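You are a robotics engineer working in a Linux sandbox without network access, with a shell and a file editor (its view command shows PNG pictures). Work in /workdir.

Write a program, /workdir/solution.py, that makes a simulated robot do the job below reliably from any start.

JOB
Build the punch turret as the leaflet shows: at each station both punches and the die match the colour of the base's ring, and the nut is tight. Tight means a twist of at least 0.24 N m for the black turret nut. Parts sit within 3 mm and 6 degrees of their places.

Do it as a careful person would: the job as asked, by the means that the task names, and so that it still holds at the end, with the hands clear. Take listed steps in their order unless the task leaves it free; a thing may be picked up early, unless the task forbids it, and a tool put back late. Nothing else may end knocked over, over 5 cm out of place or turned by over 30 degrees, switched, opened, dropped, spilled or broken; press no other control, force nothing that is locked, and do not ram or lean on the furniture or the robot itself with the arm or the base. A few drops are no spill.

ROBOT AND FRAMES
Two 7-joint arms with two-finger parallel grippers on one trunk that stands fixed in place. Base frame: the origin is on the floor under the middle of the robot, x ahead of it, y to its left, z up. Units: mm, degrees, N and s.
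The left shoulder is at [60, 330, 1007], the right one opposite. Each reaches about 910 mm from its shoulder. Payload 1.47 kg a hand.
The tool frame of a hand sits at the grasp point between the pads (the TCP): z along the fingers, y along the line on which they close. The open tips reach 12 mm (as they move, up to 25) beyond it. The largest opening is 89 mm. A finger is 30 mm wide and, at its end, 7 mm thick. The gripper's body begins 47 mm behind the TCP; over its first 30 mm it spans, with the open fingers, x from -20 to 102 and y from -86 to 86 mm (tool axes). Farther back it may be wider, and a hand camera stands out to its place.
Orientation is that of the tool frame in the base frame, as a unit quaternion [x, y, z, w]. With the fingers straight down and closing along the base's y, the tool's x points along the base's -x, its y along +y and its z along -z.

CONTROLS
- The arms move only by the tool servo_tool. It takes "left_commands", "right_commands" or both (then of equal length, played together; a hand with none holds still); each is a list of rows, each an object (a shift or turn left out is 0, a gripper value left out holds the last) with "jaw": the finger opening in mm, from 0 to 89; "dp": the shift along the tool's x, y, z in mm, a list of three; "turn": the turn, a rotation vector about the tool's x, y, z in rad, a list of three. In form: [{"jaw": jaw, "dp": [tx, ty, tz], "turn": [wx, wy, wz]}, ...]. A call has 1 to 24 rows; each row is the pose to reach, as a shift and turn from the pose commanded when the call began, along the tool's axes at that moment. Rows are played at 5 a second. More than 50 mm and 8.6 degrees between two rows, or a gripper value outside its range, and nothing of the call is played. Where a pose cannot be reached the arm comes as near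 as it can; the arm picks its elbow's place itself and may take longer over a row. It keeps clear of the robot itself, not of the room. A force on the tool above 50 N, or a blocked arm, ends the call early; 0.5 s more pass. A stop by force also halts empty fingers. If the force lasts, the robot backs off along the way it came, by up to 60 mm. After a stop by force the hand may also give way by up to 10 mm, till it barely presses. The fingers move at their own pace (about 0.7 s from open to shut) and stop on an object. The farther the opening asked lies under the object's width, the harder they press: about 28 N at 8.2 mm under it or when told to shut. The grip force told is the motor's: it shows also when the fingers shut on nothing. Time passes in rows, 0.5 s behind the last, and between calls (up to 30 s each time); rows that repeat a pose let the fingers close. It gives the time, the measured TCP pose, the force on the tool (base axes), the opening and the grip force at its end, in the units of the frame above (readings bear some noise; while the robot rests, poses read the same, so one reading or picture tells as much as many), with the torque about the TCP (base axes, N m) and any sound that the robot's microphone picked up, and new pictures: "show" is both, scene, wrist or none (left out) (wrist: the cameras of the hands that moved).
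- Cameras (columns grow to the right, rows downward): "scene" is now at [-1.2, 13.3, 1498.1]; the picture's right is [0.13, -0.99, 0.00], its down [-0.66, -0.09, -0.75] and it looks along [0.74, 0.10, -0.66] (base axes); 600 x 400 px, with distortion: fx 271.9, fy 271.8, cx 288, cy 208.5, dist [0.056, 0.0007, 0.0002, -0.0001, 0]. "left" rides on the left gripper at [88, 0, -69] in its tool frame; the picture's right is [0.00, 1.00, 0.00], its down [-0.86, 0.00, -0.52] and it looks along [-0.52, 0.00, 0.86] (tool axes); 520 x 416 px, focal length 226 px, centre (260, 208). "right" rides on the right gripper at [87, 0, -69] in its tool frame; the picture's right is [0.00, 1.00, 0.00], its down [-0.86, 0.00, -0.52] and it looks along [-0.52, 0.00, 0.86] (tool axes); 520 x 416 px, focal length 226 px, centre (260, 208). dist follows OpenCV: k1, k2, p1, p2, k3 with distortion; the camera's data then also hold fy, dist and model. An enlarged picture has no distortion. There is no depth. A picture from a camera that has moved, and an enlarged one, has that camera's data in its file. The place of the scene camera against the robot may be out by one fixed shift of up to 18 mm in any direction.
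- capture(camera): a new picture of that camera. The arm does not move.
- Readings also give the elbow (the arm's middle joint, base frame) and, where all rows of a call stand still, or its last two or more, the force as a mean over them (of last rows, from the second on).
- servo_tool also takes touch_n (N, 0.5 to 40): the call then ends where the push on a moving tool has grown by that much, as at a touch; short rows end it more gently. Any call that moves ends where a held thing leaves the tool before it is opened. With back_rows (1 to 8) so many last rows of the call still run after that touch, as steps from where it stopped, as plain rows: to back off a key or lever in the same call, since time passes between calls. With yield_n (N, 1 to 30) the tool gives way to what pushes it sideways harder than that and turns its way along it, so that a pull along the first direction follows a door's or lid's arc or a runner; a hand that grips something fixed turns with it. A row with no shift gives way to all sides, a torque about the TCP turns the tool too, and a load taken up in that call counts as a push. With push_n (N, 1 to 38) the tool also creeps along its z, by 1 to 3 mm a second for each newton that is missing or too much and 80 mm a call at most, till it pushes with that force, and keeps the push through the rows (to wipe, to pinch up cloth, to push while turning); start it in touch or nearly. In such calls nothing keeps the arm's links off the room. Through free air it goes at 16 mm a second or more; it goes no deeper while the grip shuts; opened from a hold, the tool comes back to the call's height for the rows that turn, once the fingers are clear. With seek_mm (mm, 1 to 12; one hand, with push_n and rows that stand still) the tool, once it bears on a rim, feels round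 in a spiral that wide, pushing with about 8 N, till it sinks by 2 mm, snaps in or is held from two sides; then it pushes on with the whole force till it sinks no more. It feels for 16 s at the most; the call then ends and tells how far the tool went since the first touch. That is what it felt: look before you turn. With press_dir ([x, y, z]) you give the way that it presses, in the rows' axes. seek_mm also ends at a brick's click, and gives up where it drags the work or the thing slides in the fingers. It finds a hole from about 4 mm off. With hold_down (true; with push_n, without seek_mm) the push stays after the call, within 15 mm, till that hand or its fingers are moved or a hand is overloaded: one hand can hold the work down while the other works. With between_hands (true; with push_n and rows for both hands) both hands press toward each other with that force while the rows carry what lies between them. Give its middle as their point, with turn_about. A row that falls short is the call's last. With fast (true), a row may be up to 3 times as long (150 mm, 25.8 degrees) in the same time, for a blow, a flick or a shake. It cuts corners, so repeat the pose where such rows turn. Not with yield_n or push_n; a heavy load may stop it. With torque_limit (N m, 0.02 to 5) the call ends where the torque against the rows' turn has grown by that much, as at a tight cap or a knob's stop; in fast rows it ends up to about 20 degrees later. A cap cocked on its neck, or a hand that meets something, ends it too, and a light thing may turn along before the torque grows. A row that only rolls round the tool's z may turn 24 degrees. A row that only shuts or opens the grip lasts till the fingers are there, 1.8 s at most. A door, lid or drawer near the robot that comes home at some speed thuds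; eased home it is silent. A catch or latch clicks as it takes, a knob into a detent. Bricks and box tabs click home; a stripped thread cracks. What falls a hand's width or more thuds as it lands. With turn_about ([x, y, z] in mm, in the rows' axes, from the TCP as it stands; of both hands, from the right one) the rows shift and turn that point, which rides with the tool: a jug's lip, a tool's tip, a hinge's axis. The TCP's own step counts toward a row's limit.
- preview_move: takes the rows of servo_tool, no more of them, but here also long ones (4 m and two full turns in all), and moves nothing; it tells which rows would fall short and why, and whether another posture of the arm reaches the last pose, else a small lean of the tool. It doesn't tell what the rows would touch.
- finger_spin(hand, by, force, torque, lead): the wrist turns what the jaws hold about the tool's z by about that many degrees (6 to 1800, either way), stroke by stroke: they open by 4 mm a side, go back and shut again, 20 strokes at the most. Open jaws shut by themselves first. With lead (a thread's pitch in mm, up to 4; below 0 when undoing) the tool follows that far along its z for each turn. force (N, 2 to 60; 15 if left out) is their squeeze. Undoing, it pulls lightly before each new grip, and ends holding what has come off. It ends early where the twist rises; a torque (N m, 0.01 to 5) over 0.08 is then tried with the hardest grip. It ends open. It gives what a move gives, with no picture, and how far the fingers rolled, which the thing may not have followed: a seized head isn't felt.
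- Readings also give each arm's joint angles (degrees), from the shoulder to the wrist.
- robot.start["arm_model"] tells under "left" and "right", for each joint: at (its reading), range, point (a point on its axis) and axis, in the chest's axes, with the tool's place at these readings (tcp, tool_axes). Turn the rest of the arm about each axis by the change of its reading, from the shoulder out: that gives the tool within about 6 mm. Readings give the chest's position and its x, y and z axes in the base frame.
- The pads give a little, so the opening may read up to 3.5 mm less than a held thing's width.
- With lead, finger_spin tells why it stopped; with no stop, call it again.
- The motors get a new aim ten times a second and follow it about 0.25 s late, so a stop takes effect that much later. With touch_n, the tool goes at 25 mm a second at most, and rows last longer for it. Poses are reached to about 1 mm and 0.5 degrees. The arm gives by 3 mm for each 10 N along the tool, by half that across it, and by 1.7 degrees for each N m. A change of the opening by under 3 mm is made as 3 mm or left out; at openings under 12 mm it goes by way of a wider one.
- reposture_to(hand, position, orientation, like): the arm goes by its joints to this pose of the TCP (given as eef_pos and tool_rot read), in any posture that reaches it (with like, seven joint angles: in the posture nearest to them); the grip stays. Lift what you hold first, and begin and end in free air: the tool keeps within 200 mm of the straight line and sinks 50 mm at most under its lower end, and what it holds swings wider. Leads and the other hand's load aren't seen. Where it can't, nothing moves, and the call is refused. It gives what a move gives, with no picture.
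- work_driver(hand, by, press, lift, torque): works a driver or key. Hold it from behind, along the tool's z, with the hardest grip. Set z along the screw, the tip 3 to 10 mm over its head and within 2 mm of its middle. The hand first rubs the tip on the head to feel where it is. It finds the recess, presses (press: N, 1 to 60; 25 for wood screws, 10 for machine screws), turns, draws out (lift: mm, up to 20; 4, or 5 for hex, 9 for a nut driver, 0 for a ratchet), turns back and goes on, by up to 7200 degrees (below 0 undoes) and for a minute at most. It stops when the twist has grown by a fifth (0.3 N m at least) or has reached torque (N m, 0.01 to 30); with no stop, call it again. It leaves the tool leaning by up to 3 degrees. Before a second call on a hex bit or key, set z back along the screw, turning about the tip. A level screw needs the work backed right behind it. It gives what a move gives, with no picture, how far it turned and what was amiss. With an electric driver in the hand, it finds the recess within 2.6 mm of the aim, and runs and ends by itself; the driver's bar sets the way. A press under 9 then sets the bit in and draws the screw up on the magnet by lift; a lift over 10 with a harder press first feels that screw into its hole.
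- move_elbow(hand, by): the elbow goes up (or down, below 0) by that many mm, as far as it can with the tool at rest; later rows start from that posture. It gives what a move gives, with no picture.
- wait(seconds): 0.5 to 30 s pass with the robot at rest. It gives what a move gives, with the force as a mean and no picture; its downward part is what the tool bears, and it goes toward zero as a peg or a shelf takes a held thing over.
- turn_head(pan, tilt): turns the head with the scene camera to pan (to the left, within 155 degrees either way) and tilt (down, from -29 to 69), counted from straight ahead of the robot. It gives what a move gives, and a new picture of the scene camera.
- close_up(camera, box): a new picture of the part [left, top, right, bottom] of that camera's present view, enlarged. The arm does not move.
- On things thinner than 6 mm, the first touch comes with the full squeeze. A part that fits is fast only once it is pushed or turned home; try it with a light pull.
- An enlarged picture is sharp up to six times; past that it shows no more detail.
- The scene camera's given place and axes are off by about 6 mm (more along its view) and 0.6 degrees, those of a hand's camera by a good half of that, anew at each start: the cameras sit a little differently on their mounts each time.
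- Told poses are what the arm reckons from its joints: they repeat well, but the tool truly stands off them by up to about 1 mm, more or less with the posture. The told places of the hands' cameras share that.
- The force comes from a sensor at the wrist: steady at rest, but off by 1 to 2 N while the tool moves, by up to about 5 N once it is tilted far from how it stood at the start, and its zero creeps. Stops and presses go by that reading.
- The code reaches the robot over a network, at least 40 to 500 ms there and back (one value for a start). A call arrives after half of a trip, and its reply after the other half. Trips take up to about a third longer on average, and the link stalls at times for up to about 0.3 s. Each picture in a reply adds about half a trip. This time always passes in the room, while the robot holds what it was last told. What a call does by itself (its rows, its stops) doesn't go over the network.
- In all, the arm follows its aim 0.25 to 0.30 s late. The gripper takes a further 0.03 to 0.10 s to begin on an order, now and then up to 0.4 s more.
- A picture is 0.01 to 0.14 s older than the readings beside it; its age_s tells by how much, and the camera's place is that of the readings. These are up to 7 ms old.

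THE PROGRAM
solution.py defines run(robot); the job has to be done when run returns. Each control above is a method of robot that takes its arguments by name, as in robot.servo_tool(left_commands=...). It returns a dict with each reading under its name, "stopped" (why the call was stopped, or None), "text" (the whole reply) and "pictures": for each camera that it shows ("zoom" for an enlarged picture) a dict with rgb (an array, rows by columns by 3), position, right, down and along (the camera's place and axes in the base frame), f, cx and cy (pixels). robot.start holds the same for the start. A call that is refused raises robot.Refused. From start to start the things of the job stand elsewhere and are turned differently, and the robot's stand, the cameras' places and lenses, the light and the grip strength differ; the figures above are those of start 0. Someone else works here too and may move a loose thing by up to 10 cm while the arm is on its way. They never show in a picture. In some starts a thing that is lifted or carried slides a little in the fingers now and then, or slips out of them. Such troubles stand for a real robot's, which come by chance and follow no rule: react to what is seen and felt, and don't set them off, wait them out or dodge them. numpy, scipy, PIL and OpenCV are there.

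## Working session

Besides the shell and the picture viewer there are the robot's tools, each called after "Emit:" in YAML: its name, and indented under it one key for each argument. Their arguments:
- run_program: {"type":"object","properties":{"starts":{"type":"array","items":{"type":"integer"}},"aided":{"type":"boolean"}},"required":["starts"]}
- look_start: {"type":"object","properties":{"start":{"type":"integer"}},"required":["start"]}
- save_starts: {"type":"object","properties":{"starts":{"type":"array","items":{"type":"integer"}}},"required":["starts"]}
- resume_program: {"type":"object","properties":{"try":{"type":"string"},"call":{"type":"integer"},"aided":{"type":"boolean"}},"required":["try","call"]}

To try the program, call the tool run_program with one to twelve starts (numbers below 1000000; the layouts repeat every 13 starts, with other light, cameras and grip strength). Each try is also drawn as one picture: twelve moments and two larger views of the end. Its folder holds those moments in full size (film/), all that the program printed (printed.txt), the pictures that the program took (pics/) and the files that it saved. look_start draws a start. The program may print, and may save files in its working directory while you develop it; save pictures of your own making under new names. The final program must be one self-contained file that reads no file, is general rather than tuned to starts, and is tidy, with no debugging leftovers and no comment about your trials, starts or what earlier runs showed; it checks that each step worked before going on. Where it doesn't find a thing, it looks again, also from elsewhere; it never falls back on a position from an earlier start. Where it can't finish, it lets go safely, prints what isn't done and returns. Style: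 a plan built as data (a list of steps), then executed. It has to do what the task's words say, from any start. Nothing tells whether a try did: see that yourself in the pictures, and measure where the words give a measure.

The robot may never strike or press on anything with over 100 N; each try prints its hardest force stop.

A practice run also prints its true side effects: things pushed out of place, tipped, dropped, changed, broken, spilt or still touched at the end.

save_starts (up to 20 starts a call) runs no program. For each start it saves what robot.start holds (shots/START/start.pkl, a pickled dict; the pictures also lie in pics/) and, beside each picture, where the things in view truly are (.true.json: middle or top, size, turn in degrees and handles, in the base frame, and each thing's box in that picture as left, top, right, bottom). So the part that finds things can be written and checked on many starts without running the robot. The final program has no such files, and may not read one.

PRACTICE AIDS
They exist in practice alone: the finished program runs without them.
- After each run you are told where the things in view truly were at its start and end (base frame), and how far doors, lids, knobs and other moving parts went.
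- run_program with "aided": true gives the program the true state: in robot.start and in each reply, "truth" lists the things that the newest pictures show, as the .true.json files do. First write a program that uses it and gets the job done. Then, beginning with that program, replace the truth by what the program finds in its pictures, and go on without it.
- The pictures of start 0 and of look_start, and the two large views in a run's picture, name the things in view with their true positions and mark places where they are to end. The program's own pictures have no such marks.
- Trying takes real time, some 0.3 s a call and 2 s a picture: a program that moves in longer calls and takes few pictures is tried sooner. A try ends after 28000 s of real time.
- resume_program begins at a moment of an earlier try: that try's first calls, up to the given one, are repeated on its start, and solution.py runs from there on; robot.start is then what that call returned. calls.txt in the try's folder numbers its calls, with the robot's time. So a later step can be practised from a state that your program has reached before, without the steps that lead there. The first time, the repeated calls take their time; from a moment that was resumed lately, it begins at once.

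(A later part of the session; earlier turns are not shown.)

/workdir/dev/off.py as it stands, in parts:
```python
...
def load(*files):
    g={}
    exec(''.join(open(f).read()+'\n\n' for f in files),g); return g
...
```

```bash
cd /workdir && cat src/30_arm.py dev/aided_job.py
```

```text
class Arm:
    """One arm with its hand camera: readings, straight moves and moves by the joints."""

    def __init__(self, robot, side):
        self.robot, self.side = robot, side
        self.kin = Kinematics(robot.start, side)
        self.mount = Pose([0, 0, 0])
        self.load = None
        self.grasp = None
        self.note(robot.start)
        self.aim = self.pose
        picture = robot.start['pictures'][side]
        self.lens = self.pose.inverse() * View(picture).camera
        self.optics = picture['f'], np.array([picture['cx'], picture['cy']]), np.array(picture['rgb'].shape[1::-1])

    def note(self, reply):
        def read(name):
            return np.array(reply[f'{self.side}_{name}'], float)
        self.pose = Pose(read('eef_pos'), Rot.from_quat(read('tool_rot')).as_matrix())
        self.joints = np.radians(read('joint angles'))
        self.force, self.torque = read('contact_force'), read('ft_torque')
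        self.width, self.squeeze = float(read('gripper_width')), float(read('grasp_force'))
        self.stopped = reply['stopped']
        self.text = reply['text']

    def rest(self, seconds=0.5):
        self.note(self.robot.wait(seconds=seconds))

    def move(self, goal, jaw=None, step=30.0, **options):
        """Straight move of the commanded pose; tells whether it ran to its end."""
        while True:
            change = self.aim.inverse() * goal
            spin = turn_of(change.rot)
            count = max(1, int(np.ceil(max(np.linalg.norm(change.p) / step, np.linalg.norm(spin) / 6))))
            shares = np.arange(1, min(count, 24) + 1) / count
            rows = [{'dp': list(change.p * s), 'turn': list(np.radians(spin) * s)} for s in shares]
            if jaw is not None:
                rows[0]['jaw'] = float(jaw)
            self.note(self.robot.servo_tool(**{self.side + '_commands': rows}, **options))
            self.aim = self.aim * Pose(change.p * shares[-1], turn(spin * shares[-1]))
            if self.stopped:
                self.aim = self.pose
                return False
            if count <= 24:
                return True

    def set_jaw(self, jaw):
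        self.move(self.aim, jaw=jaw)

    def settle(self, goal, point=PAD_MIDDLE, within=0.4, tries=5):
        """Corrects the command until a point of the tool stands where the goal has it."""
        for attempt in range(tries):
            miss, twist = goal(point) - self.pose(point), turn_of(goal.rot @ self.pose.rot.T)
            if np.linalg.norm(miss * [1, 1, 0.5]) < within and np.linalg.norm(twist) < 0.6:
                return
            gain = 1.0 if np.linalg.norm(miss) > 2 else 0.6
            rot = turn(twist * gain * (np.linalg.norm(twist) > 0.4)) @ self.aim.rot
            self.move(Pose(self.aim(point) + gain * miss - rot @ point, rot))

    def posture(self, tool, columns, near=None):
        """The best posture for a pose and its cost: elbow high, joints and reach to spare."""
        q, elbow, wrist, spare = self.kin.postures(tool.p, tool.rot)
        if not len(q):
            return None, np.inf
        to_limit = np.minimum(q - self.kin.low, self.kin.high - q).min(1)
        room = link_gaps(tool, elbow, wrist, columns)
        cost = (np.clip(1260 - elbow[:, 2], 0, None) / 60 + 0.5 * abs(q[:, 2]) + 0.3 * abs(q[:, 4])
                + 8 * np.clip(0.35 - to_limit, 0, 1) + np.clip(35 - spare, 0, None) / 8
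                + 4 * np.clip(0.25 - abs(q[:, 5]), 0, 1) + np.clip(45 - room, 0, None) / 8)
        if near is not None:
            cost = cost + 1.5 * np.linalg.norm(q - near, axis=1)
        cost[(room < 8) | (elbow[:, 2] < self.kin.shoulder[2] + 70)] = np.inf
        best = np.argmin(cost)
        return (q[best], cost[best]) if np.isfinite(cost[best]) else (None, np.inf)

    def body(self):
        """Points of the gripper and of what it carries."""
        points = hand_points(int(self.width) + 1)[::3]
        return np.vstack([points, self.grasp(self.load.hull())]) if self.load else points

    def swing_gap(self, q0, q1, columns):
        """Least clearance on the way from one posture to another."""
        body, least = self.body(), np.inf
        for q in np.linspace(q0, q1, int(abs(q1 - q0).max() / 0.06) + 3):
            p, rot, joints, _ = self.kin.forward(q)
            tool = Pose(p, rot)
            least = min(least, gaps(tool(body), columns).min(),
                        link_gaps(tool, joints[3:4], joints[5:6], columns)[0] + 10)
        return least

    def home(self):
        side = np.sign(self.kin.shoulder[1])
        return Pose(self.kin.shoulder + [360, 150 * side, 190], attitude(15 * side, 25))

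    def waypoints(self, tool, q, columns):
        """Postures above and behind a pose, to get round things."""
        back = unit((self.kin.shoulder - tool.p) * [1, 1, 0])
        found = [[]]
        for rise, retreat in ((50, 20), (110, 50), (170, 100)):
            via, _ = self.posture(tool.shifted(rise * UP + retreat * back), columns, near=q)
            if via is not None:
                found.append([via])
        return found

    def travel(self, goal, columns, near=None):
        """Goes by the joints to a pose in free air, on a way that clears all known things."""
        q, _ = self.posture(goal, columns, near=near)
        if q is None:
            raise Setback(f'the {self.side} arm cannot reach {goal.p.round()}')
        need = min(25, min(self.swing_gap(k, k, columns) for k in (self.joints, q)) - 3)
        ahead = Pose(self.kin.shoulder * [1, 0.6, 1] + [400, 0, 230], attitude(0, 30))
        middles = [[], [self.posture(ahead, columns)[0]]]
        ways = [[self.joints] + a + m + b + [q] for a, m, b in
                product(self.waypoints(self.pose, self.joints, columns), middles, self.waypoints(goal, q, columns))]
        ways.sort(key=lambda way: sum(np.linalg.norm(b - a) + 1 for a, b in zip(way, way[1:])))
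        gap = lru_cache(maxsize=None)(lambda a, b: self.swing_gap(np.array(a), np.array(b), columns))
        for margin, way in product((need, min(need, 12)), ways):
            if all(gap(tuple(a), tuple(b)) >= margin for a, b in zip(way, way[1:])):
                for via in way[1:]:
                    self.swing(via)
                return
        raise Setback(f'no clear way for the {self.side} arm to {goal.p.round()}')

    def swing(self, q, splits=5):
        """Moves the joints evenly to a posture, in halves where the way bulges or is refused."""
        path = np.array([self.kin.forward(k)[0] for k in np.linspace(self.joints, q, 9)])
        bulge = np.linspace(path[0], path[-1], 9) - path
        p, rot, _, _ = self.kin.forward(q)
        try:
            if np.linalg.norm(bulge, axis=1).max() < 150 and bulge[:, 2].max() < 40:
                self.note(self.robot.reposture_to(hand=self.side, position=list(p), like=list(np.degrees(q)),
                                                  orientation=list(Rot.from_matrix(rot).as_quat())))
                self.aim = self.pose if self.stopped else Pose(p, rot)
                if self.stopped:
                    raise Setback(f'the {self.side} arm was stopped: {self.stopped}')
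                return
        except self.robot.Refused:
            pass
        if not splits:
            raise Setback(f'the {self.side} arm refuses to go to {p.round()}')
        self.swing((self.joints + q) / 2, splits - 1)
        self.swing(q, splits - 1)

    def look(self, point=None, radius=None):
        """A picture of the hand camera, enlarged round a point if one is given."""
        if point is None:
            return View(self.robot.capture(camera=self.side)['pictures'][self.side], self.pose, self.mount)
        seen = (self.pose * self.lens * self.mount).inverse()(point)
        f, middle, size = self.optics
        half = np.clip(f * radius / seen[2], 35, size[1] / 2) * np.array([size[0] / size[1], 1])
        centre = np.clip(middle + f * seen[:2] / seen[2], half, size - half)
        box = [int(round(v)) for v in (*(centre - half), *(centre + half))]
        return View(self.robot.close_up(camera=self.side, box=box)['pictures']['zoom'], self.pose, self.mount)
RESUME=0
NAMES={'turret base':'base','silver die table':'die table','blue punch guide':'guide','brass turret spacer':'spacer'}
def conv(T):
    out=[]
    for t in T:
        n=t['name']; k,c=(NAMES[n],None) if n in NAMES else ('nut',None) if 'nut' in n else (n.split(' ',1)[1],n.split()[0])
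        if k in SOLIDS: out.append((k,c,Pose([*t['centre'][:2],t['foot_top_z'][0]],turn(UP*(t['yaw']+90))),t))
    return out
def truth(robot): return conv(robot.capture(camera='scene')['truth'])
class Spy:
    def __init__(s,r): s.r=r; s.start=r.start; s.Refused=r.Refused; s.last=None; s.t=0
    def __getattr__(s,n):
        def f(**k): s.last=getattr(s.r,n)(**k); s.t=s.last.get('time',s.t); return s.last
        return f
def pad_low(tilt):
    return 16*np.cos(np.radians(tilt))+11*np.sin(np.radians(tilt))+4
def grip_pose(kind,foot,heading,tilt):
    how=HANDLING[kind]; rot=attitude(heading,tilt)
    return Pose(foot+UP*(how.low+pad_low(tilt))-compass(heading)*how.ahead[tilt]-rot@PAD_MIDDLE,rot)
class Job:
    def __init__(s,robot):
        s.robot=robot; s.arms={h:Arm(robot,h) for h in('left','right')}; s.log=[]; s.parts=[]; s.bench=890; s.fixed=[]
    def columns(s,skip=()):
        return np.array([(1400,0,1000,s.bench)]+s.fixed+[c for p in s.parts if p not in skip for c in p.columns()])
    def shot(s,tag,arm,point,rad,part=None,**kw):
        v=arm.look(point,rad); s.log.append(dict(tag=tag,side=arm.side,pic=dict(rgb=v.rgb),told=(v.told.p,v.told.rot),f=v.f,middle=v.middle,tool=(arm.pose.p,arm.pose.rot),width=arm.width,truth=s.robot.last.get('truth'),time=s.robot.t,
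            parts=[(p.kind,p.colour,p.pose.p,p.pose.rot,p.fitted) for p in s.parts],idx=s.parts.index(part) if part else None,grasp=(arm.grasp.p,arm.grasp.rot) if arm.load else None,load=s.parts.index(arm.load) if arm.load else None))
    def st(s,a,tag): print('  ',tag,a.pose.p.round(1),np.degrees(a.joints).round().astype(int),'F',a.force,'T',a.torque,'w',a.width,(a.stopped or '')[:60],[l for l in a.text.split('\n') if 'sound' in l or 'heard' in l or 'reach' in l])
    def choose(s,arm,kind,foot,tilt,lift,jaw,cols,headings,near=None):
        out=[]
        for h in headings:
            tool=grip_pose(kind,foot,h,tilt)
            q,c=arm.posture(tool,cols,near)
            if q is None: continue
            q2,c2=arm.posture(tool.shifted(UP*lift),cols,near)
            if q2 is None: continue
            g=gaps(tool(hand_points(jaw)),cols[1:]).min()
            out.append((max(c,c2)+.7*max(0,12-g)+.1*max(0,25-g)+2*max(0,4-g),h,g,q))
        return min(out,key=lambda o:o[0]) if out else (np.inf,)
    def refresh(s,part,quiet=False,last=False):
        T=[t for t in (conv(s.robot.last['truth']) if last else truth(s.robot)) if t[0]==part.kind and t[1]==part.colour]
        if T:
            T=[t for t in T if not any(o is not part and o.kind==part.kind and np.linalg.norm(o.pose.p-t[2].p)<8 for o in s.parts)]
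        if T:
            t=min(T,key=lambda t:np.linalg.norm(t[2].p-part.pose.p))
            if not quiet and np.linalg.norm(t[2].p-part.pose.p)>4: print('MOVED',part,part.pose.p.round(),t[3],s.robot.t)
            part.pose=t[2]; return t[3]
    def slid(s,a,part):
        mid=(a.pose*a.grasp)(UP*part.height/2); T=[t[3] for t in conv(s.robot.last['truth']) if t[0]==part.kind and t[1]==part.colour]
        if T:
            t=min(T,key=lambda t:np.linalg.norm(t['centre']-mid)); d=t['centre']-mid
            if np.linalg.norm(d)>1.8 or t['tilt']>1: print('SLID',part,'tool',(a.pose.rot.T@d).round(1),'base',d.round(1),'tilt',t['tilt'],s.robot.t,a.width)
    def square(s):
        a=s.arms['left']; b=s.base; d=wrap(b.pose.yaw,90); R=attitude(d-90,60); cols=s.columns()
        def at(p,h): R=attitude(h,60); return Pose(p+UP*106-compass(h)*5-R@PAD_MIDDLE,R)
        g=at(b.pose.p,d-90); a.set_jaw(45); a.travel(g.shifted(-compass(d-90)*60+UP*20),cols); s.shot('base',a,b.pose([0,0,28]),85,b)
        a.move(g,touch_n=8); a.settle(g); a.set_jaw(0); s.st(a,'post')
        f0=a.force[2]
        for i in range(6):
            miss=11-(f0-a.force[2])
            if abs(miss)<1.5: break
            a.move(a.aim.shifted(UP*miss*.25)); s.st(a,'pull')
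        to=b.pose.p-[np.clip(b.pose.p[0]-560,0,45),0,0]; g2=at(to,-93)
        a.move(g2*g.inverse()*a.aim,step=4); s.st(a,'slid'); a.move(Pose([*a.aim.p[:2],g.p[2]],a.aim.rot)); s.st(a,'eased'); a.set_jaw(45)
        a.move(a.aim.shifted(-compass(-93)*60+UP*20)); print(s.refresh(b,True),to)
    def fit(s,kind,side,k=None):
        for i in range(3):
            try: return s.fit1(kind,side,k)
            except Setback as e:
                a=s.arms[side]; print('SETBACK',e,a.pose.p,a.width,s.robot.t); p=a.load
                if not p or 'left the tool' not in str(e): raise
                a.load=None; a.rest(2); s.shot('lost',a,None,0); a.travel(a.home(),s.columns()); T=[t for t in truth(s.robot) if t[0]==p.kind and t[1]==p.colour and not any(np.linalg.norm(t[2].p-o.pose.p)<10 for o in s.parts if o is not p)]
                print('DROPPED',p,[t[3] for t in T])
                if not T: p.fitted=True; p.pose=Pose([0,0,0]); return
                p.pose=T[0][2]
                if T[0][3]['tilt']>10: p.fitted=True; return
    def fit1(s,kind,side,k=None):
        a=s.arms[side]; o=s.arms['left' if side=='right' else 'right']; how=HANDLING[kind]; b=s.base
        if np.linalg.norm(o.pose.p-o.home().p)>10: o.travel(o.home(),s.columns())
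        s.refresh(b); yaw=wrap(b.pose.yaw,90)
        spot=b.pose.p+(compass(yaw+45+90*k)*47 if k is not None else 0); colour=s.colours[k] if k is not None else None
        C=[p for p in s.parts if p.kind==kind and p.colour==colour and not p.fitted]; part=min(C,key=lambda p:p.pose.p[1]); s.refresh(part)
        cols=s.columns(skip=[part]); jaw=int(how.width+8); drop=how.drop+(8 if kind=='upper punch' and k==0 else 0); seat=spot+UP*(how.seat+drop); rise=how.entry-how.seat+5; opts=[]
        for tilt in how.ahead:
            c2=cols if k is not None else np.array([c for c in cols if not(c[2]<19 and np.hypot(*(c[:2]-spot[:2]))<3)])
            if kind=='die': c2=np.array([c for c in cols if c[2]!=68 or c[3]<960])
            if kind=='upper punch': c2=np.array([c for c in cols if c[2]!=68])
            if kind in('die table','guide'):
                for h in range(-90,91,5):
                    P=s.choose(a,kind,part.pose.p,tilt,how.lift,jaw+8,cols,[h]); Q=s.choose(a,kind,seat,tilt,rise,jaw,c2,[h+wrap(yaw-part.pose.yaw,90)+j*90 for j in(-1,0,1)]); opts.append((P[0]+Q[0],tilt,P,Q))
            else:
                Q=s.choose(a,kind,seat,tilt,rise,jaw,c2,range(-150,151,5)); P=s.choose(a,kind,part.pose.p,tilt,how.lift,jaw+8,cols,range(-120,121,10),near=None); opts.append((P[0]+Q[0],tilt,P,Q))
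        c,tilt,P,Q=min(opts,key=lambda o:o[0]); print(part,side,k,'tilt',tilt,'pick',np.round(P[:3],1),np.degrees(P[3]).round(),'place',np.round(Q[:3],1),np.degrees(Q[3]).round())
        g=grip_pose(kind,part.pose.p,P[1],tilt); a.set_jaw(jaw+8) if abs(a.width-jaw-8)>3 else 0
        a.travel(g.shifted(UP*55-compass(P[1])*35),s.columns(),near=P[3]); mid=part.pose(UP*part.height*.7); rad=85 if kind in('die table','guide') else 45
        s.shot('pick',a,mid,rad,part); s.refresh(part,last=True) or s.refresh(part); g=grip_pose(kind,part.pose.p,P[1],tilt)
        a.move(g.shifted(UP*28)); a.move(g,touch_n=6); a.settle(g,within=.8); s.st(a,'at'); s.shot('at',a,mid,rad-15,part); s.refresh(part,last=True); a.set_jaw(0); s.st(a,'grip')
        a.load=part; a.grasp=a.pose.inverse()*part.pose
        a.move(a.aim.shifted(UP*how.lift),step=12); s.st(a,'lifted'); s.shot('held',a,(a.pose*a.grasp)(UP*part.height*.7),rad-15,part)
        rot=turn(UP*(Q[1]-P[1]))@part.pose.rot
        def tool(z): return Pose(spot+UP*z,rot)*a.grasp.inverse()
        out=compass(yaw+45+90*k) if k is not None else -compass(Q[1])
        a.travel(tool(how.entry+30).shifted(out*45),s.columns(skip=[part]),near=Q[3]); s.st(a,'staged')
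        s.shot('target',a,spot+UP*how.entry,35,part); s.shot('wide',a,b.pose.p+UP*min(how.entry,191),85,part); s.shot('held',a,(a.pose*a.grasp)(UP*part.height*.7),rad-15,part)
        s.slid(a,part); a.move(tool(how.entry+12)); a.move(tool(how.entry+3)); a.settle(tool(how.entry+3),a.grasp.p); s.st(a,'hover'); s.shot('hover',a,(a.pose*a.grasp)(UP*part.height*.7),rad-15,part); s.slid(a,part)
        end=how.seat+drop-(3 if not how.drop else 0)
        for i in range(2):
            z=(a.pose*a.grasp).p[2]-s.bench
            ok=a.move(a.aim.shifted(UP*(end-z)),touch_n=6,step=4); s.st(a,f'down {(a.pose*a.grasp).p[2]-s.bench:.1f} of {end}')
            if ok or (a.pose*a.grasp).p[2]-s.bench<end+4.5: break
        part.pose=a.pose*a.grasp; part.fitted=True; a.set_jaw(jaw); a.load=None; s.st(a,'open')
        a.move(a.aim.shifted(UP*12-compass(Q[1])*12)); a.move(a.aim.shifted(UP*25-compass(Q[1])*40)); s.shot('done',a,(spot+UP*(how.seat+part.height*.7)),rad,part); t=s.refresh(part,True,True); print('   truth',t and (t['centre'],t['foot_top_z'],t['tilt'],t['yaw']),spot.round(1))
        if not t: part.pose=Pose(spot+UP*how.seat,rot)
def run(robot):
    np.set_printoptions(suppress=True,linewidth=200); robot.start['pictures']={s:robot.capture(camera=s)['pictures'][s] for s in ('left','right')}; robot=Spy(robot); j=Job(robot)
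    try:
        j.fixed=[(650,0,300,1110)] if not RESUME else []
        if RESUME: j.fixed=[(560,110,70,1000),(560,110,15,1106)]
        for a in j.arms.values(): a.travel(a.home(),j.columns())
        j.parts=[Part(k,c,p) for k,c,p,t in truth(robot)]; j.base=j.parts[0]; sp=[p for p in j.parts if p.kind=='spacer'][0]
        if not any(p.kind=='nut' for p in j.parts): j.parts.append(Part('nut',None,Pose(sp.pose([0,80,0]))))
        j.fixed=[(*p.pose.p[:2],30,940) for p in j.parts if p.kind=='upper punch']
        j.colours=[]
        if RESUME:
            j.colours=['red','green','red','green']
            for p in j.parts: p.fitted=np.hypot(*(p.pose.p-j.base.pose.p)[:2])<60
        else:
            r=j.arms['right']; b=j.base.pose; r.travel(Pose(b.p+[-110,-40,270],attitude(20,35)),j.columns()); v=r.look(b([0,0,28]),90)
            for k in range(4):
                U=v.project([b.p+compass(wrap(b.yaw,90)+45+90*k)*47+compass(t)*r_+UP*28 for t in range(0,360,10) for r_ in(14,17,20)]).astype(int); c=v.rgb[U[:,1],U[:,0]].astype(int); d=c[:,0]-c[:,1]; j.colours.append('red' if (d>35).sum()>(d<-25).sum() else 'green')
            print(j.colours); r.travel(r.home(),j.columns())
            j.square()
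        for kind in list(HANDLING)[RESUME:]:
            if kind in('lower punch','die','upper punch'):
                for k in((3,1,2,0) if kind!='upper punch' else (0,3,1,2)): j.fit(kind,'left' if k==0 and kind!='upper punch' else 'right',k)
            else: j.fit(kind,'left')
            if kind=='nut':
                a=j.arms['left']; j.refresh(j.base); top=j.base.pose.p+UP*(209+24.5); g=Pose(top,attitude(bearing(top-a.kin.shoulder),0)); a.set_jaw(60)
                a.travel(g.shifted(UP*15-compass(bearing(top-a.kin.shoulder))*55),j.columns()); j.shot('nut',a,j.base.pose(UP*222),30); a.move(g); a.settle(g); j.st(a,'nut'); j.shot('nut',a,j.base.pose(UP*222),30)
                for i in range(3):
                    r=robot.finger_spin(hand='left',by=1500,force=20,torque=.4); a.note(r); print(r['text'].split('head pan')[1].replace('\n',' ')); j.st(a,'spin'); j.shot('nut',a,j.base.pose(UP*222),30)
                    if a.stopped: break
                j.refresh([p for p in j.parts if p.kind=='nut'][0],True,True)
                a.aim=a.pose; a.set_jaw(60); a.move(a.aim.shifted(UP*15-compass(bearing(top-a.kin.shoulder))*55))
        for a in j.arms.values(): a.travel(a.home(),j.columns())
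    except Exception as e:
        import traceback; print('FAILED',repr(e),[f.lineno for f in traceback.extract_tb(e.__traceback__)])
    finally:
        import pickle; pickle.dump(j.log,open('log.pkl','wb'))
```

```bash
cd /workdir && cat dev/off.py dev/vis.py dev/v1.py dev/mk.sh dev/showlog.py dev/mont.py; ls runs shots | head -80
```

```text
# offline helpers
import pickle,json,glob,numpy as np,sys
np.set_printoptions(suppress=True,linewidth=200,precision=2)
def load(*files):
    g={}
    exec(''.join(open(f).read()+'\n\n' for f in files),g); return g
BASE=['src/00_head.py','src/10_parts.py','src/15_view.py','src/20_kin.py','src/25_shape.py','src/30_arm.py']
def start(n): return pickle.load(open(f'shots/{n}/start.pkl','rb'))
import sys; sys.path.insert(0,'dev')
from off import *
import cv2
G=load('src/00_head.py','src/10_parts.py','src/20_kin.py','src/25_shape.py','src/27_view.py'); globals().update(G)
NAMES={'turret base':'base','silver die table':'die table','blue punch guide':'guide','brass turret spacer':'spacer'}
def conv(T):
    out=[]
    for t in T or []:
        n=t['name']; k,c=(NAMES[n],None) if n in NAMES else ('nut',None) if 'nut' in n else (n.split(' ',1)[1],n.split()[0])
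        if k in('base','die table','guide','spacer','nut','die','lower punch','upper punch'):
            p=Part(k,c,None); p.pose=Pose(np.array(t['centre'])-UP*p.height/2,turn(UP*(t['yaw']+90))); p.t=t; out.append(p)
    return out
def pic(e):
    p,R=e['told']; return dict(rgb=e['pic']['rgb'],position=p,right=R[:,0],down=R[:,1],along=R[:,2],f=e['f'],cx=e['middle'][0]+.5,cy=e['middle'][1]+.5)
def view(e,mount,point,fine=0.28):
    d=(np.array(point)-e['told'][0])@e['told'][1][:,2]; v=View(pic(e),mount,max(1,fine*e['f']/d),Pose(*e['tool']),e['width']); v.rgb=e['pic']['rgb']; return v
def draw(v,parts,others,text='',W=520,H=416):
    im=cv2.resize(v.rgb[...,::-1],(W,H)).copy(); s=W/v.size[0]
    m=cv2.resize(v.free,(W,H),interpolation=cv2.INTER_NEAREST); cs,_=cv2.findContours(m,cv2.RETR_LIST,cv2.CHAIN_APPROX_SIMPLE); cv2.drawContours(im,cs,-1,(255,0,255),1)
    P,pl,w,f=v.measure(parts,others,.9)
    if len(P):
        miss=(pl*(P-v.camera.p)).sum(1); g=max(.3,.6*v.pixel_size(parts[0].middle))
        for u,ok in zip((v.project(P)+.5)*s-.5,f&(abs(miss)<2*g)): cv2.circle(im,(int(u[0]*8),int(u[1]*8)),10,(0,255,255) if ok else (255,60,0),-1,cv2.LINE_AA,3)
    cv2.putText(im,text,(4,14),0,.5,(0,0,0),3); cv2.putText(im,text,(4,14),0,.5,(255,255,255),1); return im
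def sheet(ims,cols,sc=.7,out='dev/a.png'):
    ims=[cv2.resize(i,None,fx=sc,fy=sc,interpolation=cv2.INTER_AREA) for i in ims]
    while len(ims)%cols: ims.append(np.zeros_like(ims[0]))
    cv2.imwrite(out,np.vstack([np.hstack(ims[i:i+cols]) for i in range(0,len(ims),cols)]))
def kind(e): return e['parts'][e['idx']][0] if e['idx'] is not None else None
def calib(L,side):
    mount=Pose([0,0,0]); V=[]; base=None
    E=[e for e in L if e['side']==side and kind(e)=='lower punch' and e['tag'] in('wide','done')]
    for e in E:
        T=conv(e['truth']); b=[p for p in T if p.kind=='base'][0]; base=base or b
        v=view(e,mount,base.pose(UP*28)); V.append(v); oth=[p for p in T if p is not b]
        if len(V)==1:
            s,d=v.best_shift([base],oth,20); mount.p=mount.p-v.camera.rot.T@d
        m=align([base],V,oth,[.3,.3,.01,.001,.001,1],4,[6,6,6,.5,.5,.5])
    return mount,base,m
from vis import *
import time
L=pickle.load(open('runs/017_start1/log.pkl','rb'))
M={}
for side in('left','right'):
    t=time.time(); M[side],b,m=calib(L,side); print(side,M[side].p,turn_of(M[side].rot),b.pose.p,b.pose.yaw,m,time.time()-t)
ims=[]
for i in map(int,sys.argv[1:]):
    e=L[i]; T=conv(e['truth']); k,c,p,R,_=e['parts'][e['idx']]
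    if e['load'] is not None: p=(Pose(*e['tool'])*Pose(*e['grasp'])).p
    if e['tag']=='done': p=e['tool'][0]
    C=[q for q in T if q.kind==k and q.colour==c]; q=min(C,key=lambda q:np.linalg.norm(q.pose.p-p)); p0=q.pose
    oth=[o for o in T if o is not q]; v=view(e,M[e['side']],q.middle); t=time.time()
    s,d=v.best_shift([q],oth,12); q.pose=q.pose.shifted(d); m=align([q],[v],oth,[3,3,3,1,1,5]); txt=f"{i} {e['tag']} {s:.2f} {m.score:.2f} {m.support:.0f} {(q.pose.p-p0.p).round(1)}"; print(txt,k,round(q.pose.lean,1),round(time.time()-t,2))
    ims.append(draw(v,[q],oth,txt))
sheet(ims,4)
cat src/00_head.py src/10_parts.py src/15_view.py src/20_kin.py src/25_shape.py src/30_arm.py "$@" > solution.py
import sys,pickle,cv2,numpy as np
L=pickle.load(open(sys.argv[1],'rb')); cols=int(sys.argv[2]); sc=float(sys.argv[3]); idx=[int(i) for i in sys.argv[4:]] or range(len(L))
ims=[]
for i in idx:
    im=cv2.resize(L[i]['pic']['rgb'][...,::-1],(int(520*sc),int(416*sc)),interpolation=cv2.INTER_AREA).copy(); cv2.putText(im,f"{i} {L[i]['tag']}",(4,14),0,0.5,(0,255,255),1); ims.append(im)
while len(ims)%cols: ims.append(np.zeros_like(ims[0]))
cv2.imwrite('dev/a.png',np.vstack([np.hstack(ims[i:i+cols]) for i in range(0,len(ims),cols)]))
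import sys, cv2, numpy as np
out=sys.argv[1]; cols=int(sys.argv[2]); sc=float(sys.argv[3]); fs=sys.argv[4:]
ims=[]
for f in fs:
    im=cv2.imread(f); im=cv2.resize(im,None,fx=sc,fy=sc,interpolation=cv2.INTER_CUBIC if sc>1 else cv2.INTER_AREA)
    cv2.putText(im,f.split('/')[-1][:-4],(4,14),0,0.5,(0,255,255),1); ims.append(im)
H=max(i.shape[0] for i in ims); W=max(i.shape[1] for i in ims)
ims=[cv2.copyMakeBorder(i,0,H-i.shape[0],0,W-i.shape[1],0) for i in ims]
while len(ims)%cols: ims.append(np.zeros_like(ims[0]))
cv2.imwrite(out,np.vstack([np.hstack(ims[i:i+cols]) for i in range(0,len(ims),cols)]))
runs:
002_start0
003_start0
004_start0
005_start0
006_start0
007_start0
008_start0
009_start0
010_start0
011_start0
012_start0
013_start0
014_start0
015_start0
016_start0
016_start1
016_start2
016_start3
017_start0
017_start1
017_start2
017_start3

shots:
0
1
10
11
12
2
3
4
5
6
7
8
9
```

View /workdir/start0/pics/000_scene.png

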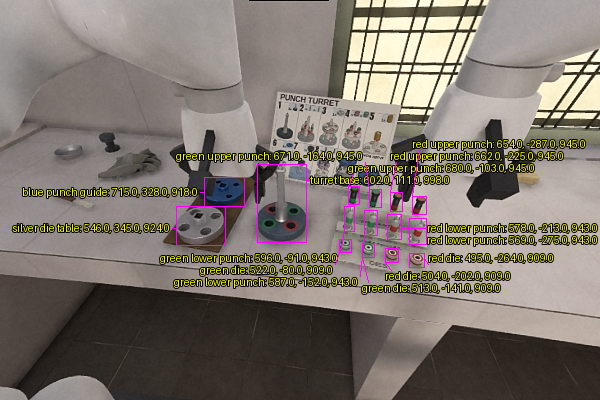

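```bash
cd /workdir && python3 dev/v1.py 1 3 33 35 41 43 73 75 81 83 102 104; ls runs/017_start1 runs/017_start1/film; cat shots/0/pics/*scene*.true.json | head -c 1500
```

```text
left [-1.79  0.87  6.9 ] [ 0.07  0.14 -0.53] [561.    93.01 890.  ] -3.4760338912490174 Match(score=np.float64(0.9137931034482759), support=np.float64(1160.0)) 0.1324152946472168
right [-0.38 -3.68  6.71] [-0.39 -0.28 -0.14] [561.85  94.01 890.  ] -3.5135689057542856 Match(score=np.float64(0.9521739130434783), support=np.float64(3450.0)) 0.40148472785949707
1 pick 0.79 0.78 249 [-0.3  1.1  1.3] lower punch 0.2 0.17
3 held 0.82 0.85 120 [0.5 0.7 1.5] lower punch 0.3 0.08
33 pick 0.93 0.74 327 [-1.  -0.5 -1.9] die table 0.2 0.2
35 held 0.83 0.82 210 [-0.8  0.2 -1.8] die table 0.3 0.2
41 pick 0.94 0.95 312 [-0.6  1.5  0.8] die 0.6 0.15
43 held 0.94 0.94 215 [0.3 1.2 0.2] die 0.4 0.07
73 pick 0.97 0.99 231 [ 1.5 -2.4 -1.5] spacer 2.8 0.16
75 held 0.68 0.76 134 [ 0.3 -1.8 -1.5] spacer 0.1 0.06
81 pick 0.78 0.82 365 [-1.  -2.4 -3.3] guide 0.4 0.24
83 held 0.68 0.82 280 [-0.6 -1.7 -2.7] guide 0.4 0.23
102 pick 0.85 0.89 133 [ 0.7  1.5 -7.6] upper punch 0.3 0.07
104 held 0.51 1.00 95 [ 0.7  0.9 -6.4] upper punch 0.1 0.03
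runs/017_start1:
calls.txt
film
film.png
log.pkl
pics
printed.txt
solution.py

runs/017_start1/film:
00_0s.png
01_32s.png
02_91s.png
03_128s.png
04_186s.png
05_245s.png
06_327s.png
07_360s.png
08_396s.png
09_591s.png
10_656s.png
11_724s.png
{"time_s": 0.0, "things": [{"name": "turret base", "centre": [602.0, 111.0, 998.0], "size": [152.0, 152.0, 216.0], "yaw": -90.0, "tilt": 0, "foot_top_z": [890.0, 1106.0], "box": [257, 164, 306, 242]}, {"name": "silver die table", "centre": [546.0, 345.0, 924.0], "size": [136.0, 136.0, 49.0], "yaw": -96.0, "tilt": 0, "foot_top_z": [900.0, 949.0], "box": [176, 206, 225, 245]}, {"name": "blue punch guide", "centre": [715.0, 328.0, 918.0], "size": [136.0, 136.0, 36.0], "yaw": -96.0, "tilt": 0, "foot_top_z": [900.0, 936.0], "box": [204, 177, 244, 206]}, {"name": "brass turret spacer", "centre": [845.0, 275.0, 921.0], "size": [35.0, 35.0, 42.0], "yaw": -96.0, "tilt": 0, "foot_top_z": [900.0, 942.0]}, {"name": "green lower punch", "centre": [596.0, -91.0, 943.0], "size": [25.0, 25.0, 90.0], "yaw": -98.0, "tilt": 0, "foot_top_z": [898.0, 988.0], "box": [344, 206, 354, 231]}, {"name": "green die", "centre": [522.0, -80.0, 909.0], "size": [29.0, 29.0, 22.0], "yaw": -98.0, "tilt": 0, "foot_top_z": [898.0, 920.0], "box": [339, 239, 351, 252]}, {"name": "green upper punch", "centre": [680.0, -103.0, 945.0], "size": [25.0, 25.0, 95.0], "yaw": -98.0, "tilt": 0, "foot_top_z": [898.0, 993.0], "box": [348, 186, 359, 204]}, {"name": "red lower punch", "centre": [578.0, -213.0, 943.0], "size": [25.0, 25.0, 90.0], "yaw": -98.0, "tilt": 0, "foot_top_z": [898.0, 988.0], "box": [387, 214, 401, 239]}, {"name": "red die", "centre": [504.0, -202.0, 909.0], "size": [29.0, 29.0, 22.0], "yaw": -98.0, "til
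```

View /workdir/dev/a.png

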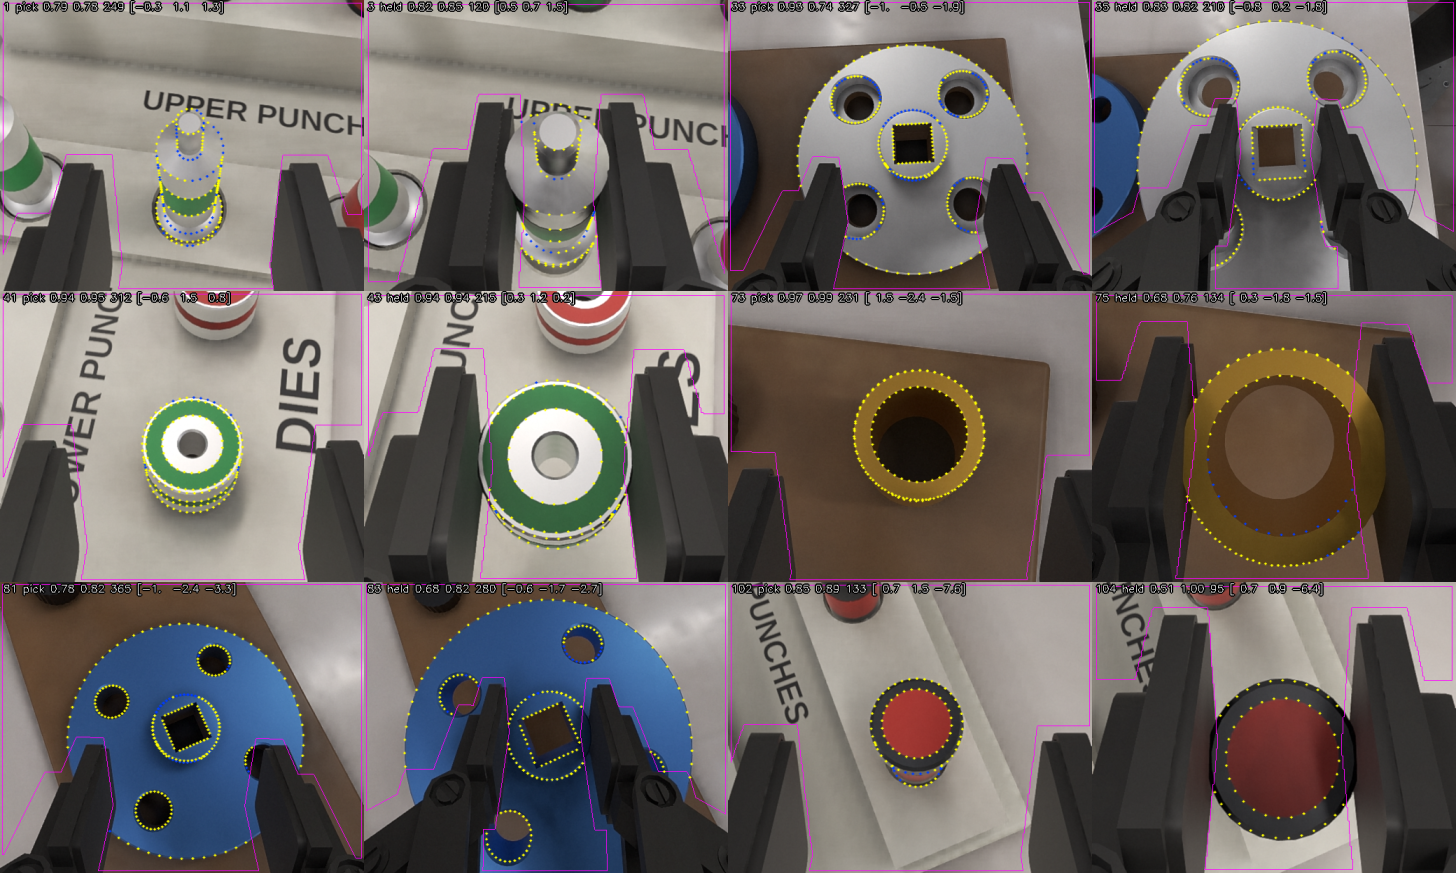

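```bash
cd /workdir && python3 dev/showlog.py runs/017_start1/log.pkl 4 0.75 0 4 8 32 36 37 44 72 84 89 97 101 105 109 125 133; python3 - <<'E'
import pickle
L=pickle.load(open('runs/004_start0/log.pkl','rb'))
print(len(L),L[0].keys(),[e['tag'] for e in L])
E
```

```text
28 dict_keys(['tag', 'hand', 'p', 'R', 'q', 'pic', 'P']) ['table', 'tablehub', 'table', 'tablehub', 'guide', 'guidehub', 'guide', 'guidehub', 'spacer', 'nut', 'spacer', 'nut', 'base', 'basehole', 'base', 'basehole', 'post', 'post', 'gdie', 'rdie', 'gdie', 'rdie', 'glow', 'rlow', 'rack', 'rup', 'rack', 'rup']
```

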